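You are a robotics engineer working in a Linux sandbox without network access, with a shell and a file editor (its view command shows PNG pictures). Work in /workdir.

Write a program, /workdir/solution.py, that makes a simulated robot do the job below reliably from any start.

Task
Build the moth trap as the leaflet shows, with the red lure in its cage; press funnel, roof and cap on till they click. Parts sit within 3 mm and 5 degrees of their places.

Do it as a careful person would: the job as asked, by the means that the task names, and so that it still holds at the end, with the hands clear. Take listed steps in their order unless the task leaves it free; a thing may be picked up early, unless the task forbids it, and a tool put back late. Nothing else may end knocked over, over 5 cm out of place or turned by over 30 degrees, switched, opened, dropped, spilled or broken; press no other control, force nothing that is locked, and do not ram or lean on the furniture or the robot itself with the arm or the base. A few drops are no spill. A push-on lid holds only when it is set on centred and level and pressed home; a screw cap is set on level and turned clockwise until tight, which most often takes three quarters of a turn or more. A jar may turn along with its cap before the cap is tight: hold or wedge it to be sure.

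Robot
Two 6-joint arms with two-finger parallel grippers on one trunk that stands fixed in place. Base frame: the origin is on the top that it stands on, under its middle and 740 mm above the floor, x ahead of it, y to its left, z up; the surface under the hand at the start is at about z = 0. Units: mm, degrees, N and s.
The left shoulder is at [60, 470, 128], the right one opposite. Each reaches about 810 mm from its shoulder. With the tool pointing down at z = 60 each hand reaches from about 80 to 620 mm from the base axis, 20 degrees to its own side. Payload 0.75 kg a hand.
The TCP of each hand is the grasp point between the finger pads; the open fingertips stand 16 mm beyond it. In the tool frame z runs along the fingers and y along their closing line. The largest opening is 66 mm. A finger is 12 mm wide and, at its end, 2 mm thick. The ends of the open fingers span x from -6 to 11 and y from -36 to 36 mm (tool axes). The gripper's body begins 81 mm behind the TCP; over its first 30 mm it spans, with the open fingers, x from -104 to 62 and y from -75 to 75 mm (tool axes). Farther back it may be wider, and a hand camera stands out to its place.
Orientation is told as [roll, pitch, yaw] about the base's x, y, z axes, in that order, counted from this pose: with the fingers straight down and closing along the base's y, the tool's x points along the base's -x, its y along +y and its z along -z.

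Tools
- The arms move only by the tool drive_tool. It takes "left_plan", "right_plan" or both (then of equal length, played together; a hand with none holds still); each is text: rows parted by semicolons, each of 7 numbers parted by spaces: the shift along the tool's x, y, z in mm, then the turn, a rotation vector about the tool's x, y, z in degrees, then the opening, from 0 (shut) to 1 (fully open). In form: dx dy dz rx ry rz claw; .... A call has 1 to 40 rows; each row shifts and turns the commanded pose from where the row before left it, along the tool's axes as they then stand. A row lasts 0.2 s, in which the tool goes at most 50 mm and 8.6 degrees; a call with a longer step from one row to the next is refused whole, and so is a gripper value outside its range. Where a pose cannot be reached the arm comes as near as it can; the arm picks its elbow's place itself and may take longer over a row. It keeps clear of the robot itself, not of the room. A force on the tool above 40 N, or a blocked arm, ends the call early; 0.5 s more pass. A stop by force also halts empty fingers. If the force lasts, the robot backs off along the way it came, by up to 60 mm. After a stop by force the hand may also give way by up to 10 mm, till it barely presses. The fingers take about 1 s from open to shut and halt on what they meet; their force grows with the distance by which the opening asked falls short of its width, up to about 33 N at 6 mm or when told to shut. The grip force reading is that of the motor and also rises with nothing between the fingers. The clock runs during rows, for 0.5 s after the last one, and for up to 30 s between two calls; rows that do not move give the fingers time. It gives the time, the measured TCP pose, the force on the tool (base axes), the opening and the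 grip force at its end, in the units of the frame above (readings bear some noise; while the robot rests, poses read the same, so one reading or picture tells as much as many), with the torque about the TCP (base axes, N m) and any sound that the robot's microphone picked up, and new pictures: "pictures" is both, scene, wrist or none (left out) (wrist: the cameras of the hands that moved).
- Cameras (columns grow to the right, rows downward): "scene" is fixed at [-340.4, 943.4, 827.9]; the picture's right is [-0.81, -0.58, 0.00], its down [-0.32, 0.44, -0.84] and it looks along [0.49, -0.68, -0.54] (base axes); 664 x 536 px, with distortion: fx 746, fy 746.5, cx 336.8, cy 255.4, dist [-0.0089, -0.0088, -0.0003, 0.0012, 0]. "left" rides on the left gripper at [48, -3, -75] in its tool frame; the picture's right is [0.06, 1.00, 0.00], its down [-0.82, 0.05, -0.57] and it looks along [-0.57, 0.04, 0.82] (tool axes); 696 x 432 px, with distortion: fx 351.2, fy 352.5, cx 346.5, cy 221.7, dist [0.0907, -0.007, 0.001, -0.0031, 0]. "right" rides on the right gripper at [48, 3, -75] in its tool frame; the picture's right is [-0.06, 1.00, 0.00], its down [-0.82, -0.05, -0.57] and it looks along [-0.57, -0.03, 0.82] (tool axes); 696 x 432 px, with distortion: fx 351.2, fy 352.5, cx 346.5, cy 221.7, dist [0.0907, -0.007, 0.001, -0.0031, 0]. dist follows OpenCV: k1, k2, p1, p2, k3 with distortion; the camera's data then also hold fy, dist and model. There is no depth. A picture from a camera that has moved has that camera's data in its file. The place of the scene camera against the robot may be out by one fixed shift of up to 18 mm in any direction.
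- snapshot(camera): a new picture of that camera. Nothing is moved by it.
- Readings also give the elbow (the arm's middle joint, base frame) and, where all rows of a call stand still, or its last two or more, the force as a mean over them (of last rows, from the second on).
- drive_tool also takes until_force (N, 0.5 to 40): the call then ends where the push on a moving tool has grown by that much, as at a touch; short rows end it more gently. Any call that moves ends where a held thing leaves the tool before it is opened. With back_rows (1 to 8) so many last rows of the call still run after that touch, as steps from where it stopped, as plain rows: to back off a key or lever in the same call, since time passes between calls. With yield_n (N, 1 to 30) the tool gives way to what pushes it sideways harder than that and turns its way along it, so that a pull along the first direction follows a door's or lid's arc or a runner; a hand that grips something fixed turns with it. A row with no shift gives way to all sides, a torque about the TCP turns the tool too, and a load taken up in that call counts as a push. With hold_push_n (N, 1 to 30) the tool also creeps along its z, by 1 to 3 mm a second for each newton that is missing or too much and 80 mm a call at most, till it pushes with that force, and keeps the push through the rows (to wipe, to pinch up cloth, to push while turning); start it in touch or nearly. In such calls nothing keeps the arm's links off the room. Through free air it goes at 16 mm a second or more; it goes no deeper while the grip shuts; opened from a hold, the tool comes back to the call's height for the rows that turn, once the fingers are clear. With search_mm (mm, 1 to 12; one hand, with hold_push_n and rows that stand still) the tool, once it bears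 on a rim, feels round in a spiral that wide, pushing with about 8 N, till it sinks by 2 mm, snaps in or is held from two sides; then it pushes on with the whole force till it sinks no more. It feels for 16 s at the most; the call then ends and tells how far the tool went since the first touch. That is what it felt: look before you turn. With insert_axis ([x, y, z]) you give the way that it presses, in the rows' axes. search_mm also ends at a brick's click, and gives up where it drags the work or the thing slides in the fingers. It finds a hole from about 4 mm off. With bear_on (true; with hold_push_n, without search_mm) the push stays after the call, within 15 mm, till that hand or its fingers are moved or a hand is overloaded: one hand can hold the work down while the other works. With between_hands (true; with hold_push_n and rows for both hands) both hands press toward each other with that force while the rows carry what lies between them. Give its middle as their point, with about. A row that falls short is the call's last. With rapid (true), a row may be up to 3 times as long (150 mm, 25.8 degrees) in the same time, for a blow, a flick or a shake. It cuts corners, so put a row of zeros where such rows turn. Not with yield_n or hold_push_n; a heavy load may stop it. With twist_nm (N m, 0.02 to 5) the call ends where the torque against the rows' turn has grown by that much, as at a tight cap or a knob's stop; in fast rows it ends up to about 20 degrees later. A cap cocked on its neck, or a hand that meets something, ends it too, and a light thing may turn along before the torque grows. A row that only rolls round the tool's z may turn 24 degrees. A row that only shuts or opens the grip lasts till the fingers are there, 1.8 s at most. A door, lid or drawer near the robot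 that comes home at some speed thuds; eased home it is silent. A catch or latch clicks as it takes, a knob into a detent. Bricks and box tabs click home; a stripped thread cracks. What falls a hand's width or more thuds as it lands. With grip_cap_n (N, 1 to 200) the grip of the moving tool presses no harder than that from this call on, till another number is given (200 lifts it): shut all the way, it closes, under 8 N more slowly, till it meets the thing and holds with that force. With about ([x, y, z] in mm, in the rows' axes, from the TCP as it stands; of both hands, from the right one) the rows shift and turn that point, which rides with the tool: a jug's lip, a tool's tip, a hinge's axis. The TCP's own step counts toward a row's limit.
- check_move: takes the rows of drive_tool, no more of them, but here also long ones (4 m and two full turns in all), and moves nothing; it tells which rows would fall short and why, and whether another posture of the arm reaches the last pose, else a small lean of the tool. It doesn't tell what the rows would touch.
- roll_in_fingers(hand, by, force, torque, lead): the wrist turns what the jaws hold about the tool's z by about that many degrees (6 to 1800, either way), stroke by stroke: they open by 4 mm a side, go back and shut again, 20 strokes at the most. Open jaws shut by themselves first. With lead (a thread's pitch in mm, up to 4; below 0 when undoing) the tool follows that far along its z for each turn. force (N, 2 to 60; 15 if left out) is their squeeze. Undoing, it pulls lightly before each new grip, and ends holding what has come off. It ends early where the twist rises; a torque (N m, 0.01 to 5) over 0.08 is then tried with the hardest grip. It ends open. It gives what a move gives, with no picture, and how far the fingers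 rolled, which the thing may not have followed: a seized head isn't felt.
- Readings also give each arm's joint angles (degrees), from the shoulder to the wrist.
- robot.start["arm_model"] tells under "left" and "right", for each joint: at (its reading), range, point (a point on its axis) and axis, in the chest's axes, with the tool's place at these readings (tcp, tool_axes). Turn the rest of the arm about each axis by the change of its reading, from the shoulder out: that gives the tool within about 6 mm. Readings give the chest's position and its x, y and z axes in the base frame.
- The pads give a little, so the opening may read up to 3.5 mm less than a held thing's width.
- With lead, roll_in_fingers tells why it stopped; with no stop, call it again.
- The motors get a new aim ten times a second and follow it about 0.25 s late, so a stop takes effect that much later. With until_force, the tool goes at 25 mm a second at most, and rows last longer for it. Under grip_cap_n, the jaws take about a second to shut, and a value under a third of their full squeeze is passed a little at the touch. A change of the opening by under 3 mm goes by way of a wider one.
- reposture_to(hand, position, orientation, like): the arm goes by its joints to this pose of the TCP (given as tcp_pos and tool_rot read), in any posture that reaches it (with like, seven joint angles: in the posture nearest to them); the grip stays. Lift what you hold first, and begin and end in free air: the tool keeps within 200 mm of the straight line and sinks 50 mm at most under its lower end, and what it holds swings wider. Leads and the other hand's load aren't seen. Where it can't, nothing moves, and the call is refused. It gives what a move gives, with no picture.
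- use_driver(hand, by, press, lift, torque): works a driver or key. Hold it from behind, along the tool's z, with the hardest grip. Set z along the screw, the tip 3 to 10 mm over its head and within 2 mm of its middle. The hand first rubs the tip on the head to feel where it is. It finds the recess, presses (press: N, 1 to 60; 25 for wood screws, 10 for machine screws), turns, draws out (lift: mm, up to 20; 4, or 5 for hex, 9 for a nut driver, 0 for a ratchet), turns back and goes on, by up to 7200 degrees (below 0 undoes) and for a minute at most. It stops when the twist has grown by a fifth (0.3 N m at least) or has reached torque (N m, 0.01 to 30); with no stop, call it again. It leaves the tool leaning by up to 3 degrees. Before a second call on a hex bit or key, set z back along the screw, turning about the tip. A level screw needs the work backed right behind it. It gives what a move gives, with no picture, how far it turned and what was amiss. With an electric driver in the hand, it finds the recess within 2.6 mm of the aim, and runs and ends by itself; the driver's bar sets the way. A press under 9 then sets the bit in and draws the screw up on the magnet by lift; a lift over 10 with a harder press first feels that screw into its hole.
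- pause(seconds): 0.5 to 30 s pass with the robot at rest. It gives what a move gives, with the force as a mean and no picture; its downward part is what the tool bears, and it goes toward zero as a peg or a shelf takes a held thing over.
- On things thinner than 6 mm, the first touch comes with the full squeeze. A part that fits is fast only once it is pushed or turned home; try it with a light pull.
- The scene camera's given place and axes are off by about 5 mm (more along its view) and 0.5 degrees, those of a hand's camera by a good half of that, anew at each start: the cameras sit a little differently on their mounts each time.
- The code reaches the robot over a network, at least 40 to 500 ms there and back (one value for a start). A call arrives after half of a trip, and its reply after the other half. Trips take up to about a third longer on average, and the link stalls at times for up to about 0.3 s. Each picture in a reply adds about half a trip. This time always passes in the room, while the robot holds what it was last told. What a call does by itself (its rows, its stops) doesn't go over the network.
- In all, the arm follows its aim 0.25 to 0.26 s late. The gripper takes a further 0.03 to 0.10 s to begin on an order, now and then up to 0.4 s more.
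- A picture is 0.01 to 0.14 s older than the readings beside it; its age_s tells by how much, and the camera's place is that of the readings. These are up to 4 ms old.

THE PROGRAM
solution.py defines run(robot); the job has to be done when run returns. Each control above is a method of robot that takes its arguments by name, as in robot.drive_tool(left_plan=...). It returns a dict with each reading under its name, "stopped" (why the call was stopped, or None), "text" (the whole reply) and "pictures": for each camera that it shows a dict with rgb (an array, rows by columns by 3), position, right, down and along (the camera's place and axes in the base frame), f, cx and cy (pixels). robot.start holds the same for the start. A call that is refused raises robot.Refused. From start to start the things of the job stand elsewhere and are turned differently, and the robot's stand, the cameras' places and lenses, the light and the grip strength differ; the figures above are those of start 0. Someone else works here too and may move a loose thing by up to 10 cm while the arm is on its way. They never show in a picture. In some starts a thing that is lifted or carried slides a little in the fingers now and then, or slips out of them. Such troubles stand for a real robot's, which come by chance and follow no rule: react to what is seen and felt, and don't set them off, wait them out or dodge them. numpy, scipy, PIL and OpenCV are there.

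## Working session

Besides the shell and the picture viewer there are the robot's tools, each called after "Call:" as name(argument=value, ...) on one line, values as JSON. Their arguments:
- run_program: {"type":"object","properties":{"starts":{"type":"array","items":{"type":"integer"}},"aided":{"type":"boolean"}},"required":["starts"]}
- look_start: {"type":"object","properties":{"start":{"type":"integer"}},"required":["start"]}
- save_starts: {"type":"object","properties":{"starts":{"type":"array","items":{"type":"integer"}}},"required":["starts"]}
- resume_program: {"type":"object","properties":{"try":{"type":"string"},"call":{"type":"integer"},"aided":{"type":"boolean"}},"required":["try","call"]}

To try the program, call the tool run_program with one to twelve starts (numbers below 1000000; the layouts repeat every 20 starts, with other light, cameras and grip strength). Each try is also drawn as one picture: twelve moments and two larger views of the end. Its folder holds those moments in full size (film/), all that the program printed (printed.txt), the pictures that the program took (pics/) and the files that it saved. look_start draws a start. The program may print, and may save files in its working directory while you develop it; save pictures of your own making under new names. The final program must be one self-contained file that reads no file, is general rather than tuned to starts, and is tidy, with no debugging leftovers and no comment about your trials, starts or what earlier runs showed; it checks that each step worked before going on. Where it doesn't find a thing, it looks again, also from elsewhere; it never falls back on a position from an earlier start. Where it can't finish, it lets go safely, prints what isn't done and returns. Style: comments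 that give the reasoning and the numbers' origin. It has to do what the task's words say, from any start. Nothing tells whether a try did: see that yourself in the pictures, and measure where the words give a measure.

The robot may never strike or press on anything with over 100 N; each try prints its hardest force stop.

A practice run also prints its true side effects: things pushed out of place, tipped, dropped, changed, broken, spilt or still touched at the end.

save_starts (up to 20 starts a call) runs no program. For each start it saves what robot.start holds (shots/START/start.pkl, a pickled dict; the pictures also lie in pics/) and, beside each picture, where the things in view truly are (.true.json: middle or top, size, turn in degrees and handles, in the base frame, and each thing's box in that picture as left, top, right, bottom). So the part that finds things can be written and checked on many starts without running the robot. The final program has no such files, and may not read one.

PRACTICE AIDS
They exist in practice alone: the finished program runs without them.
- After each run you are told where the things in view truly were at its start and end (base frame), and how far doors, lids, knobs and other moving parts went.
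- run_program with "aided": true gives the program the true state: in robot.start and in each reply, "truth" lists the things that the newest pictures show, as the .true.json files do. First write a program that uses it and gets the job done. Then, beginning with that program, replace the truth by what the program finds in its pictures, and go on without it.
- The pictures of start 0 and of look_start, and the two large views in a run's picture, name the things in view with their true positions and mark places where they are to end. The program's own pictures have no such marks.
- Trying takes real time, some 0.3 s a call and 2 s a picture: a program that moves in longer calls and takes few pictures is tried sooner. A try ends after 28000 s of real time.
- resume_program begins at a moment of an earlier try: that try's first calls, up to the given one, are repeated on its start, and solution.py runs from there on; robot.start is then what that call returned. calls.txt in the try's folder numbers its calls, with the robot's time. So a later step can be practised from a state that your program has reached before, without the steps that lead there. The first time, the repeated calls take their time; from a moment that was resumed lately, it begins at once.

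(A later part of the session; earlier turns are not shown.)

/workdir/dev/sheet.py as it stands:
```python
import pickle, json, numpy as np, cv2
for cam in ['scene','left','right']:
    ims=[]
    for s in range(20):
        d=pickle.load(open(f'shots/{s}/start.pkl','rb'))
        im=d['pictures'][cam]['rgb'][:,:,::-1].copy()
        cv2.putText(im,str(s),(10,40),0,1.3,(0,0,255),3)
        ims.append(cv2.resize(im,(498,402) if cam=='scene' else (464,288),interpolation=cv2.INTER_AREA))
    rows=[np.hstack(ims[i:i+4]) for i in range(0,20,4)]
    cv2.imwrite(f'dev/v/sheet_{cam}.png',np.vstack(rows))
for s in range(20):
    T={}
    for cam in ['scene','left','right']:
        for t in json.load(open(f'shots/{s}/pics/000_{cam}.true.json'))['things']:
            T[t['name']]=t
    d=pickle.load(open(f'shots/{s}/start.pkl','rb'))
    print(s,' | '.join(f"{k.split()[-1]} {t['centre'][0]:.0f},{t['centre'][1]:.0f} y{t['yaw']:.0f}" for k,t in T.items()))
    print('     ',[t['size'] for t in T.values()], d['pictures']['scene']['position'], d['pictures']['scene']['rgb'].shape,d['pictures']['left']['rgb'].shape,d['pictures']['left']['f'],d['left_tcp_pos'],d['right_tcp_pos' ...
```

View /workdir/dev/v/sheet_scene.png

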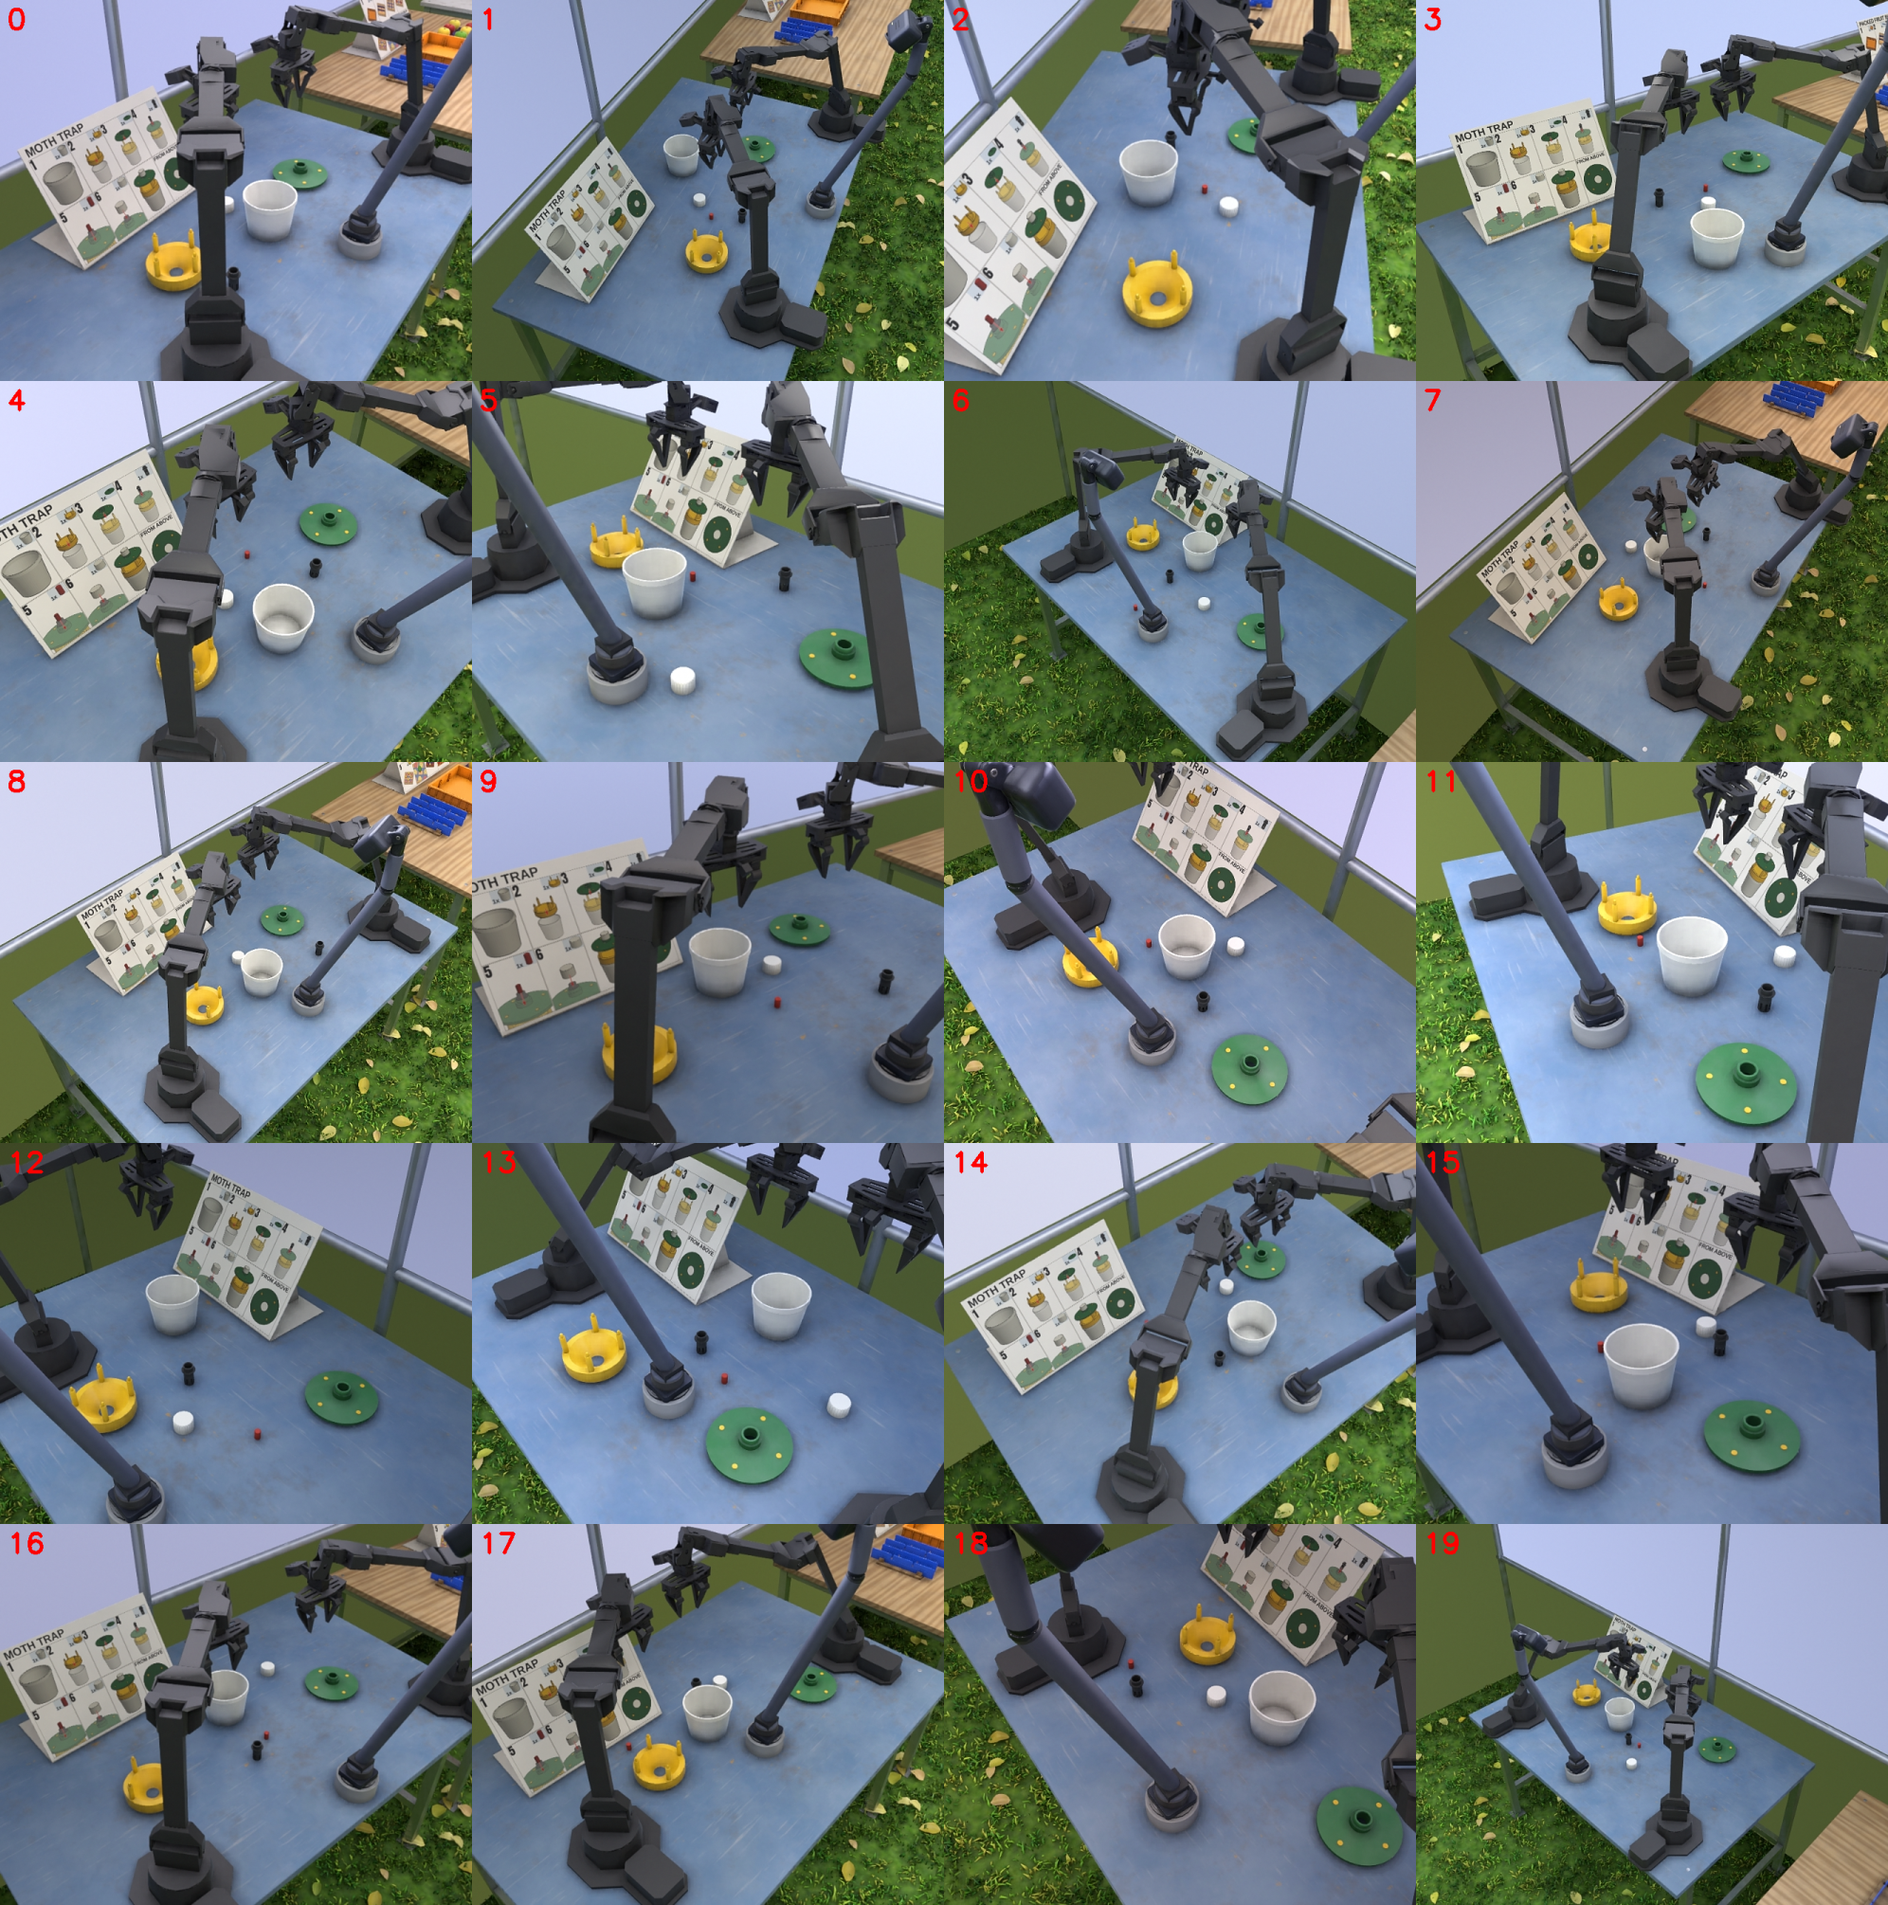

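View /workdir/dev/v/sheet_left.png

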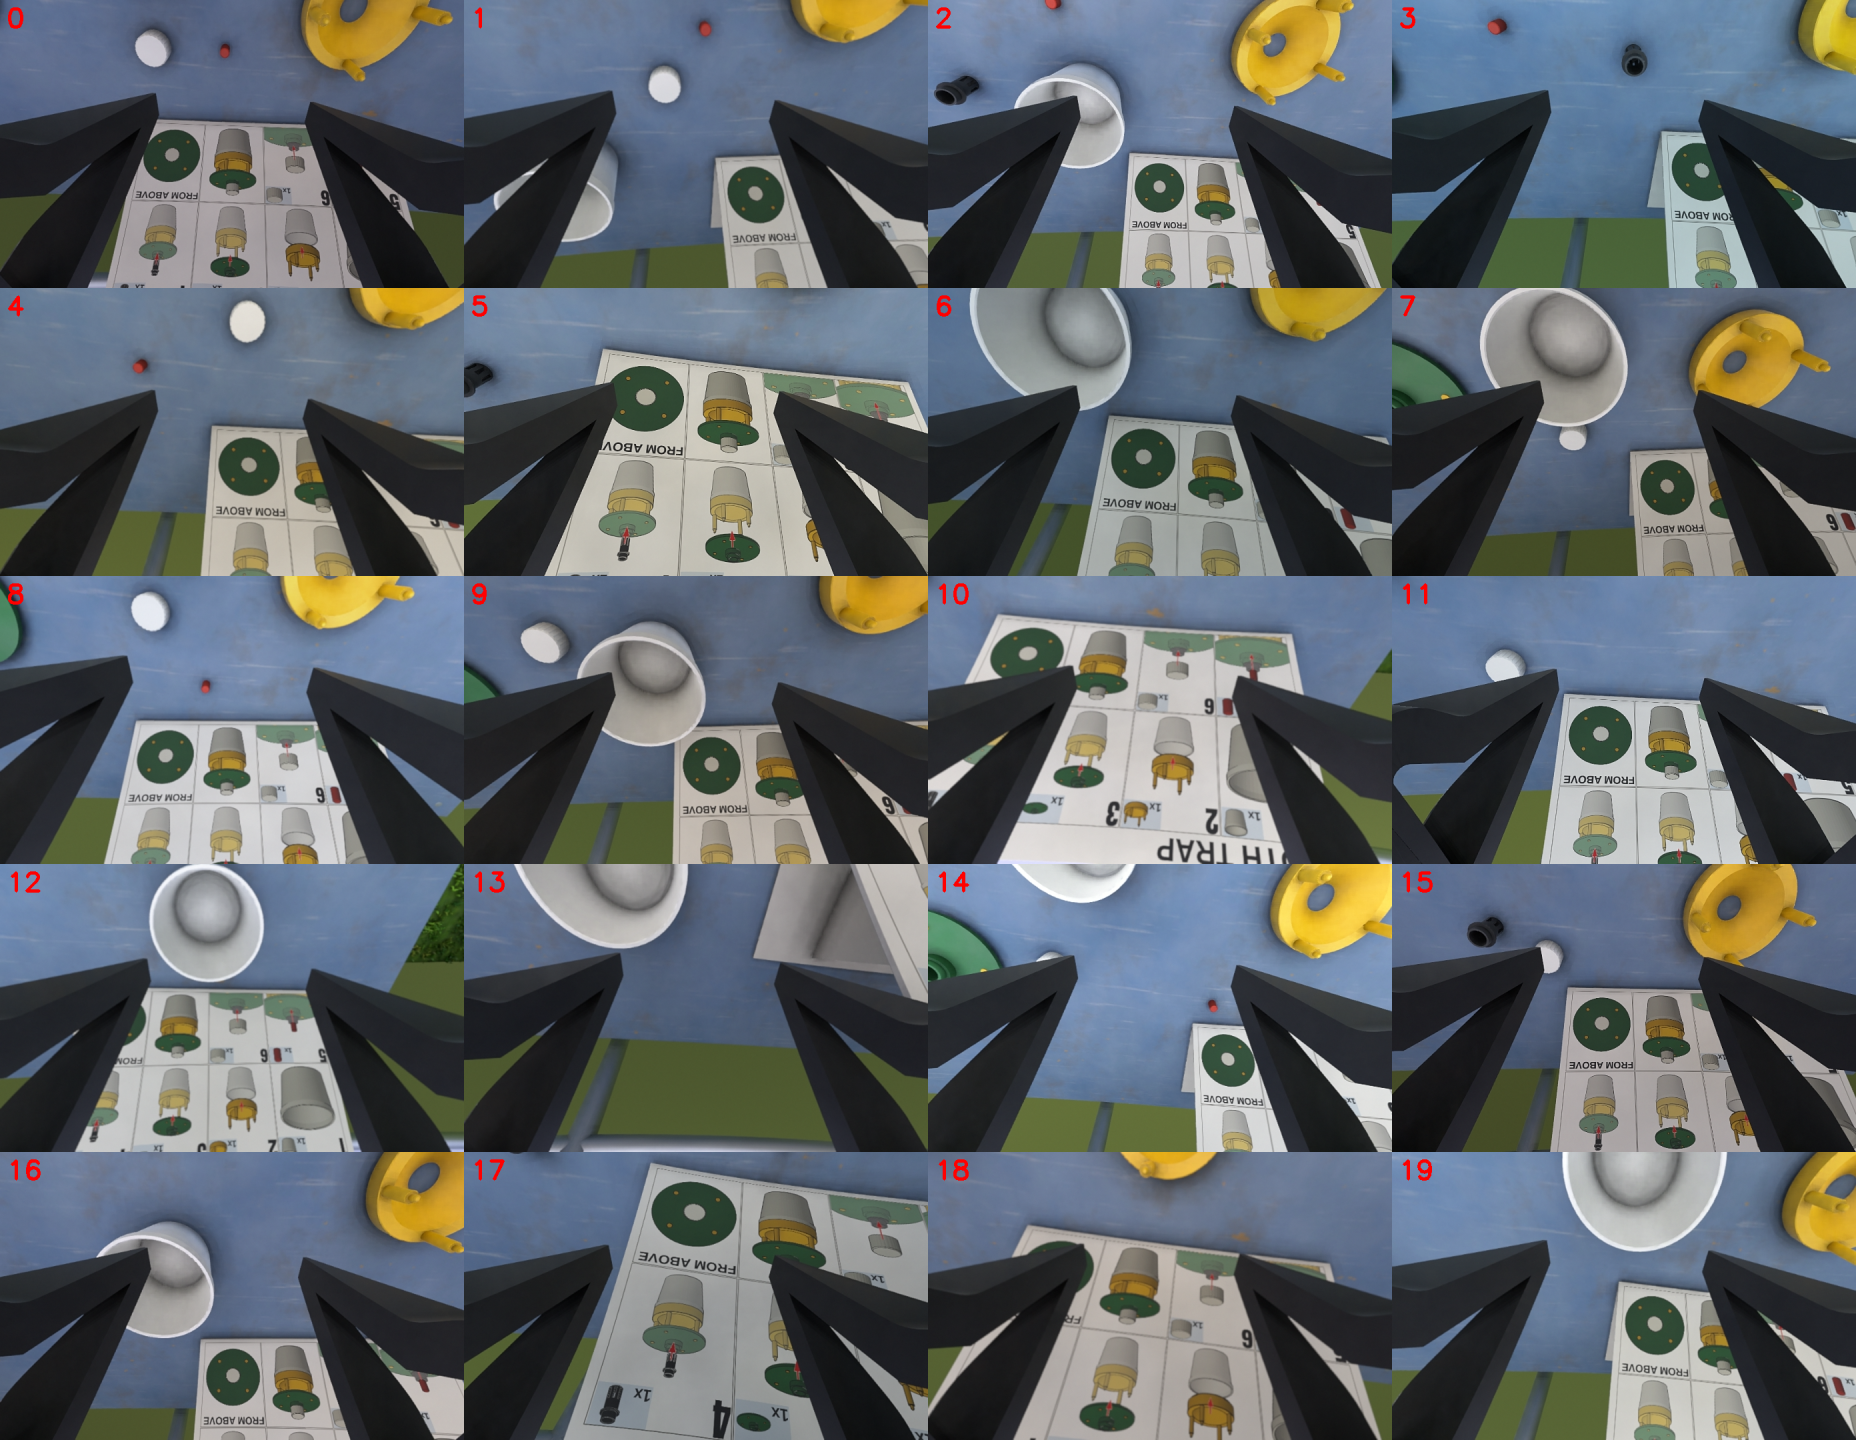

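View /workdir/dev/v/sheet_right.png

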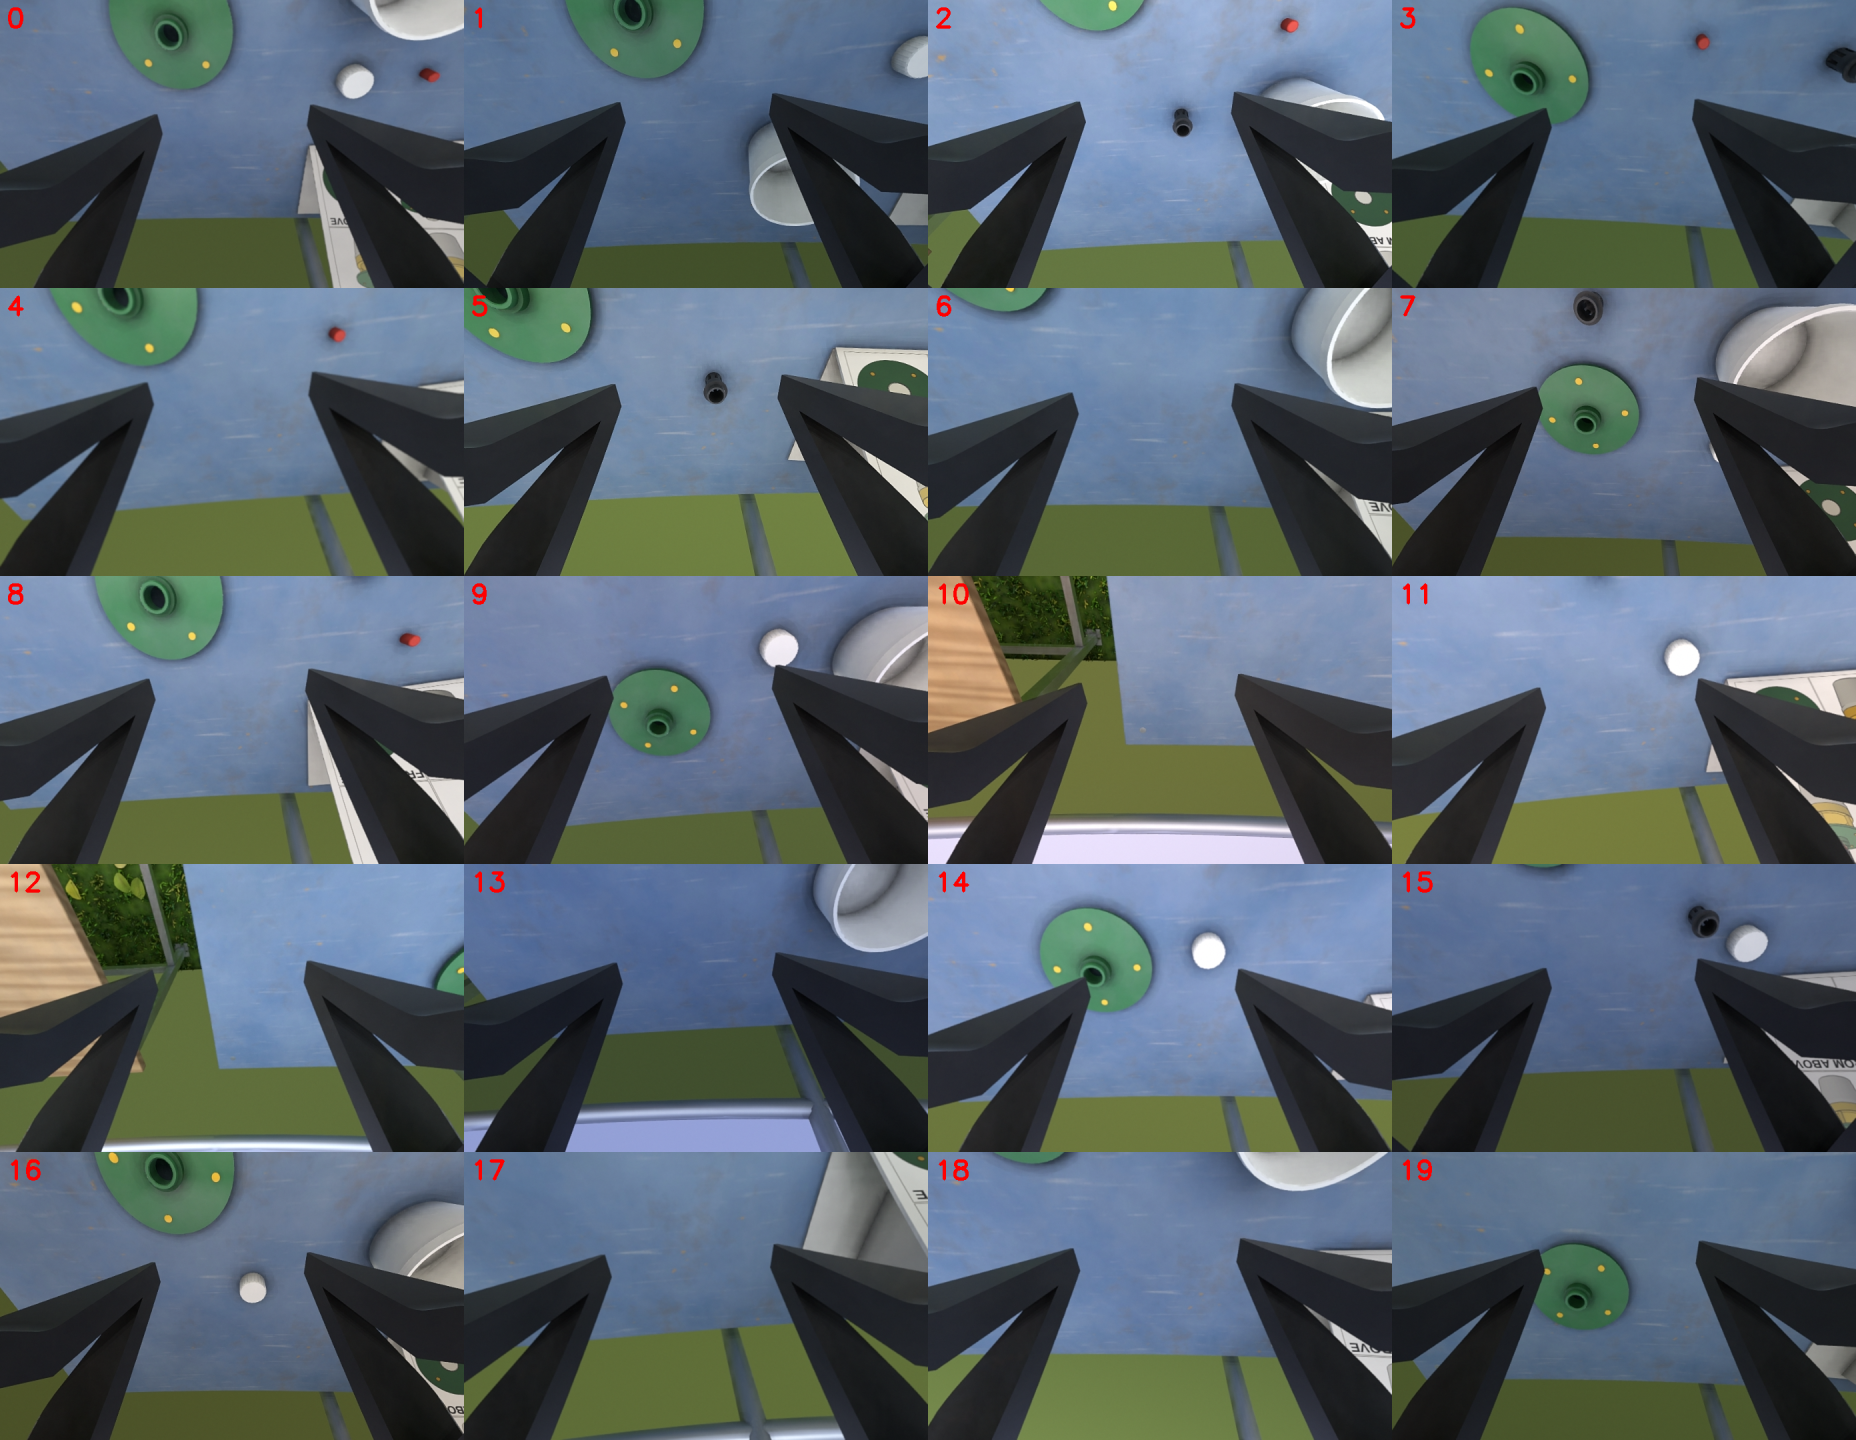

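```bash
cd /workdir; python3 -c "
import pickle,cv2,numpy as np
ims=[]
for s in (10,17,5,12):
    d=pickle.load(open(f'shots/{s}/start.pkl','rb'))
    im=d['pictures']['left']['rgb'][::-1,::-1,::-1]
    ims.append(cv2.resize(im,None,fx=1.45,fy=1.45,interpolation=cv2.INTER_CUBIC))
cv2.imwrite('dev/v/a.png',np.vstack([np.hstack(ims[:2]),np.hstack(ims[2:])]))
d=pickle.load(open(f'shots/0/start.pkl','rb'))
im=d['pictures']['scene']['rgb'][110:420,10:300,::-1]
cv2.imwrite('dev/v/b.png',cv2.resize(im,None,fx=4,fy=4,interpolation=cv2.INTER_CUBIC))
"
```

```text
(no output)
```

View /workdir/dev/v/a.png

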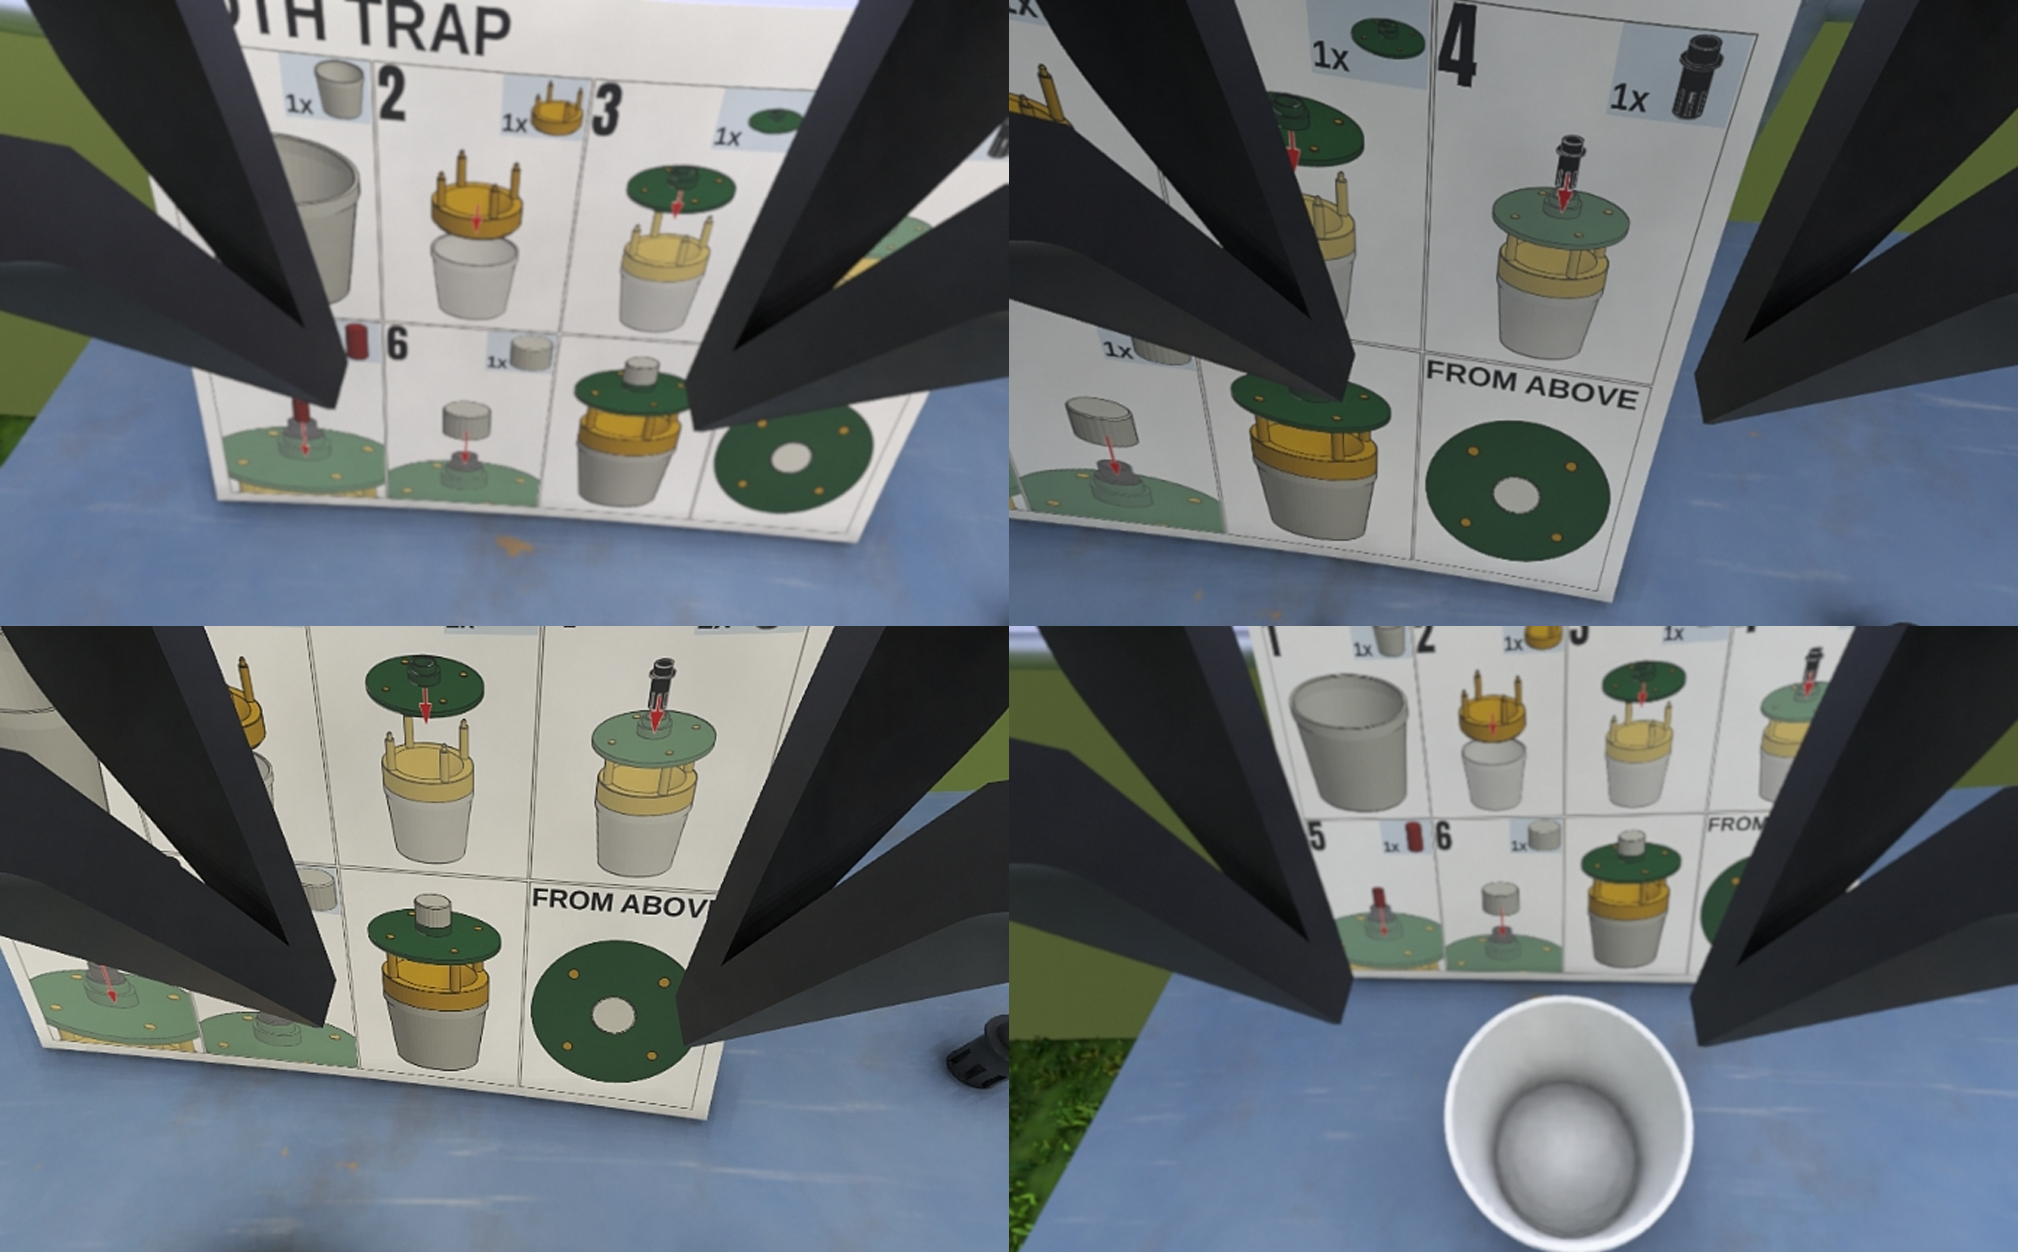

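View /workdir/dev/v/b.png

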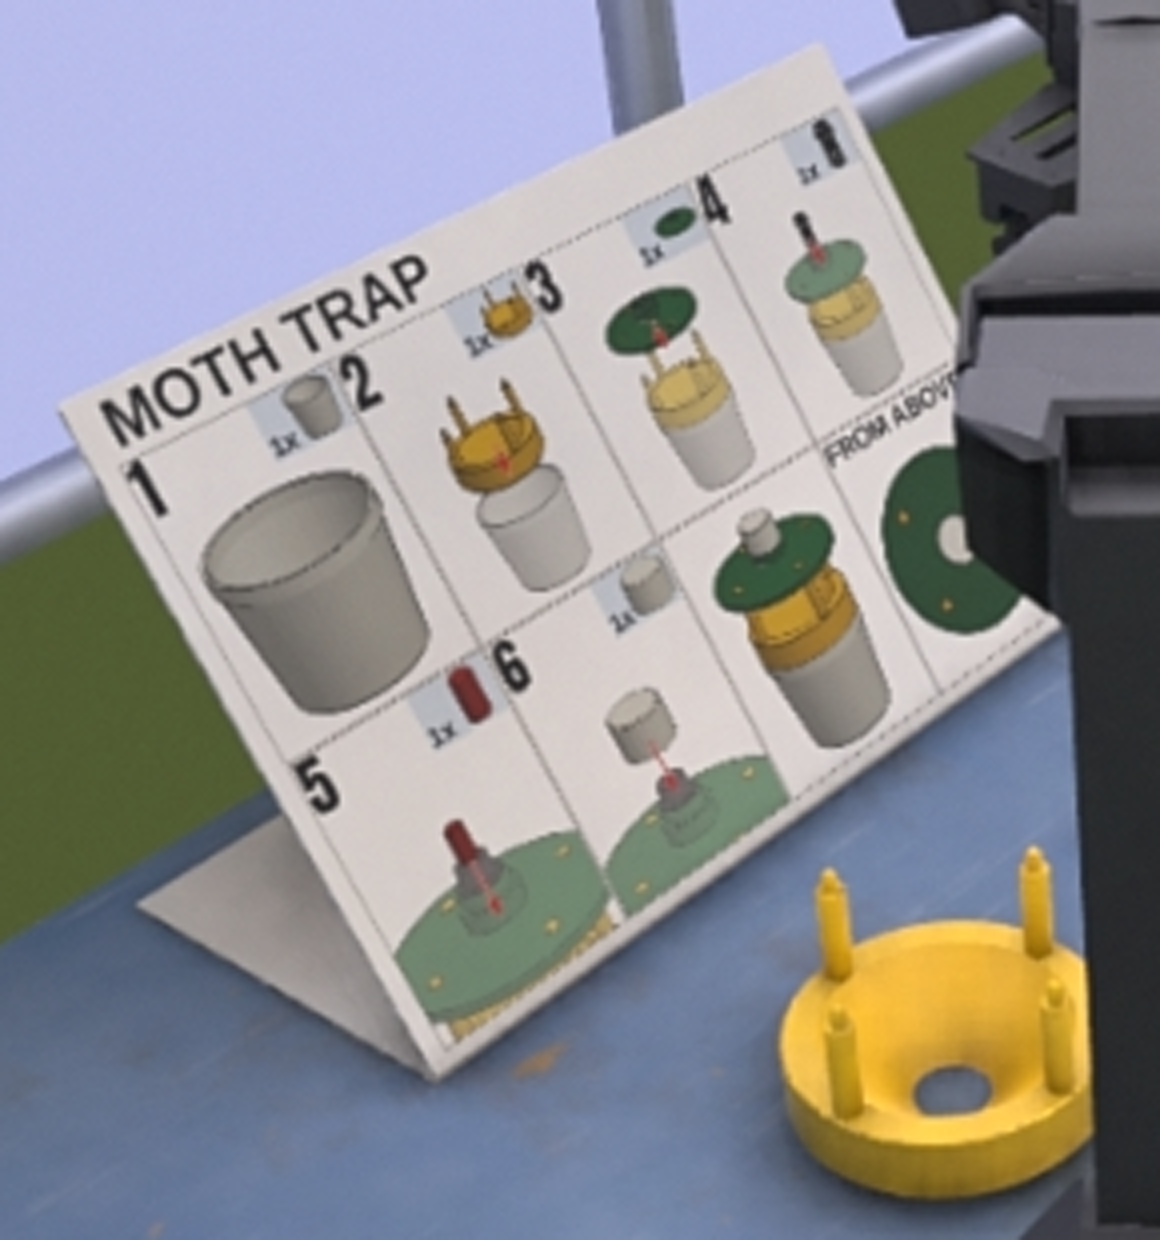

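```bash
cd /workdir; cat > solution.py <<'E'
import os, sys, time, numpy as np
def run(robot):
    print(os.getcwd(), os.path.exists('/workdir/dev/sheet.py'), sys.version, os.cpu_count())
    print([a for a in dir(robot) if not a.startswith('_')])
    print(robot.start.get('truth'))
    def show(r):
        print({k:v for k,v in r.items() if k not in('pictures','text','truth','arm_model')})
        print('TEXT',r['text'])
    r=robot.drive_tool(left_plan='0 0 0 0 0 0 1; 0 0 0 0 0 0 1'); show(r)
    for row in ['0 0 0 0 0 0 1','0 0 20 0 0 0 1','0 0 0 0 0 0 1','0 0 -20 0 0 0 1','0 0 0 0 0 0 1']+['1 0 0 0 0 0 1']*8+['-1 0 0 0 0 0 1']*8+['0 1 0 0 0 0 1']*8+['0 -1 0 0 0 0 1']*8+['0 0 1 0 0 0 1']*8+['0 0 -1 0 0 0 1']*8:
        r=robot.drive_tool(left_plan=row)
        print(row,r['time_s'],r['left_tcp_pos'],r['left_tool_rot'],r['left_ft_force'],r['left_joint angles'])
    r=robot.check_move(left_plan='0 -400 0 0 0 0 1'); print(r)
    r=robot.check_move(left_plan='0 -20 0 0 0 0 1'); print(r)
    r=robot.snapshot(camera='left'); show(r); print(r.get('truth'))
    r=robot.pause(seconds=1); show(r)
    r=robot.drive_tool(left_plan='0 0 0 0 0 0 0',pictures='wrist'); show(r)
    print({k:v for k,v in r['pictures']['left'].items() if k!='rgb'})
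    open('x.txt','w').write('hi')
E
```

```text
(no output)
```

Call:
run_program(starts=[0], aided=true)

```text
start 0: the program ran to its end; ended at 48 s after 59 calls; force stops 0; side effects: none; picture: runs/003_start0/film.png
truly, at the start (base frame, mm): trap pot middle [210.0, 71.0, 53.0], turned -122.0 degrees; lure cage middle [157.0, 288.0, 27.0], turned 98.0 degrees; moth lure middle [345.0, 164.0, 11.0], turned 8.0 degrees; trap funnel middle [290.0, 325.0, 44.0], turned 136.0 degrees; trap roof middle [273.0, -186.0, 20.0], turned 178.0 degrees; trap cap middle [348.0, 66.0, 13.0], turned -53.0 degrees; trap leaflet middle [559.0, 237.0, 133.0], turned -89.0 degrees
truly, at the end (base frame, mm): trap pot middle [210.0, 71.0, 53.0], turned -122.0 degrees; lure cage middle [157.0, 288.0, 27.0], turned 98.0 degrees; moth lure middle [345.0, 164.0, 11.0], turned 8.0 degrees; trap funnel middle [290.0, 325.0, 44.0], turned 136.0 degrees; trap roof middle [273.0, -186.0, 20.0], turned 178.0 degrees; trap cap middle [348.0, 66.0, 13.0], turned -53.0 degrees; trap leaflet middle [559.0, 237.0, 133.0], turned -89.0 degrees
7, 0.1, 101.5, 49.5]
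left_elbow: [110.3, 411.2, 425.5]
right_tcp_pos: [268.3, -105.3, 281.2]
right_tool_rot: [-0.8, 0.5, 0.3]
right_ft_force: [0.6, -1.3, -0.1]
right_mean force: [0.11, 0.28, 0.11]
right_moment: [0.01, 0.01, 0.0]
right_finger_gap: 66.1
right_finger_force: 0.1
right_joint angles: [60.2, 14.6, 0.0, 60.4, 0.1, 106.0, 59.9]
right_elbow: [126.0, -355.1, 401.9]
chest position: [-0.0, 0.0, 128.0]
chest axes: [[1.0, 0.0, 0.0], [0.0, 1.0, 0.0], [0.0, 0.0, 1.0]]
{'stopped': None, 'time_s': 48.1, 'left_tcp_pos': [300.3, 188.2, 280.3], 'left_tool_rot': [0.6, 0.5, 0.0], 'left_ft_force': [-1.7, 2.3, -2.5], 'left_mean force': [-1.38, 1.99, -2.2], 'left_moment': [-0.04, -0.05, 0.01], 'left_finger_gap': 0.2, 'left_finger_force': 26.0, 'left_joint angles': [49.5, 3.6, 0.0, 75.5, 0.1, 101.6, 49.5], 'left_elbow': [110.3, 411.2, 425.5], 'right_tcp_pos': [268.3, -105.3, 281.2], 'right_tool_rot': [-0.8, 0.5, 0.3], 'right_ft_force': [-0.5, 0.0, -1.1], 'right_mean force': [0.07, 0.22, 0.05], 'right_moment': [-0.03, 0.03, -0.01], 'right_finger_gap': 66.1, 'right_finger_force': 0.0, 'right_joint angles': [60.2, 14.6, 0.0, 60.4, 0.1, 106.0, 59.9], 'right_elbow': [126.0, -355.1, 401.9], "left joints allow a turn about the tool's z of": [220.0, -120.0], 'chest position': [-0.0, 0.0, 128.0], 'chest axes': [[1.0, 0.0, 0.0], [0.0, 1.0, 0.0], [0.0, 0.0, 1.0]]}
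TEXT time_s: 48.1
left_tcp_pos: [300.3, 188.2, 280.3]
left_tool_rot: [0.6, 0.5, 0.0]
left_ft_force: [-1.7, 2.3, -2.5]
left_mean force: [-1.38, 1.99, -2.2]
left_moment: [-0.04, -0.05, 0.01]
left_finger_gap: 0.2
left_finger_force: 26.0
left_joint angles: [49.5, 3.6, 0.0, 75.5, 0.1, 101.6, 49.5]
left_elbow: [110.3, 411.2, 425.5]
right_tcp_pos: [268.3, -105.3, 281.2]
right_tool_rot: [-0.8, 0.5, 0.3]
right_ft_force: [-0.5, 0.0, -1.1]
right_mean force: [0.07, 0.22, 0.05]
right_moment: [-0.03, 0.03, -0.01]
right_finger_gap: 66.1
right_finger_force: 0.0
right_joint angles: [60.2, 14.6, 0.0, 60.4, 0.1, 106.0, 59.9]
right_elbow: [126.0, -355.1, 401.9]
left joints allow a turn about the tool's z of: [220.0, -120.0]
chest position: [-0.0, 0.0, 128.0]
chest axes: [[1.0, 0.0, 0.0], [0.0, 1.0, 0.0], [0.0, 0.0, 1.0]]
{'position': array([253.1, 185.4, 355.7]), 'right': array([-0.06  ,  0.9981,  0.0101]), 'down': array([0.8214, 0.0436, 0.5687]), 'along': array([ 0.5672,  0.0423, -0.8225]), 'f': 351.2, 'cx': 346.5, 'cy': 221.7, 'fy': 352.5, 'dist': array([ 0.0907, -0.007 ,  0.001 , -0.0031,  0.    ]), 'model': 'radial', 'age_s': 0.126}
```

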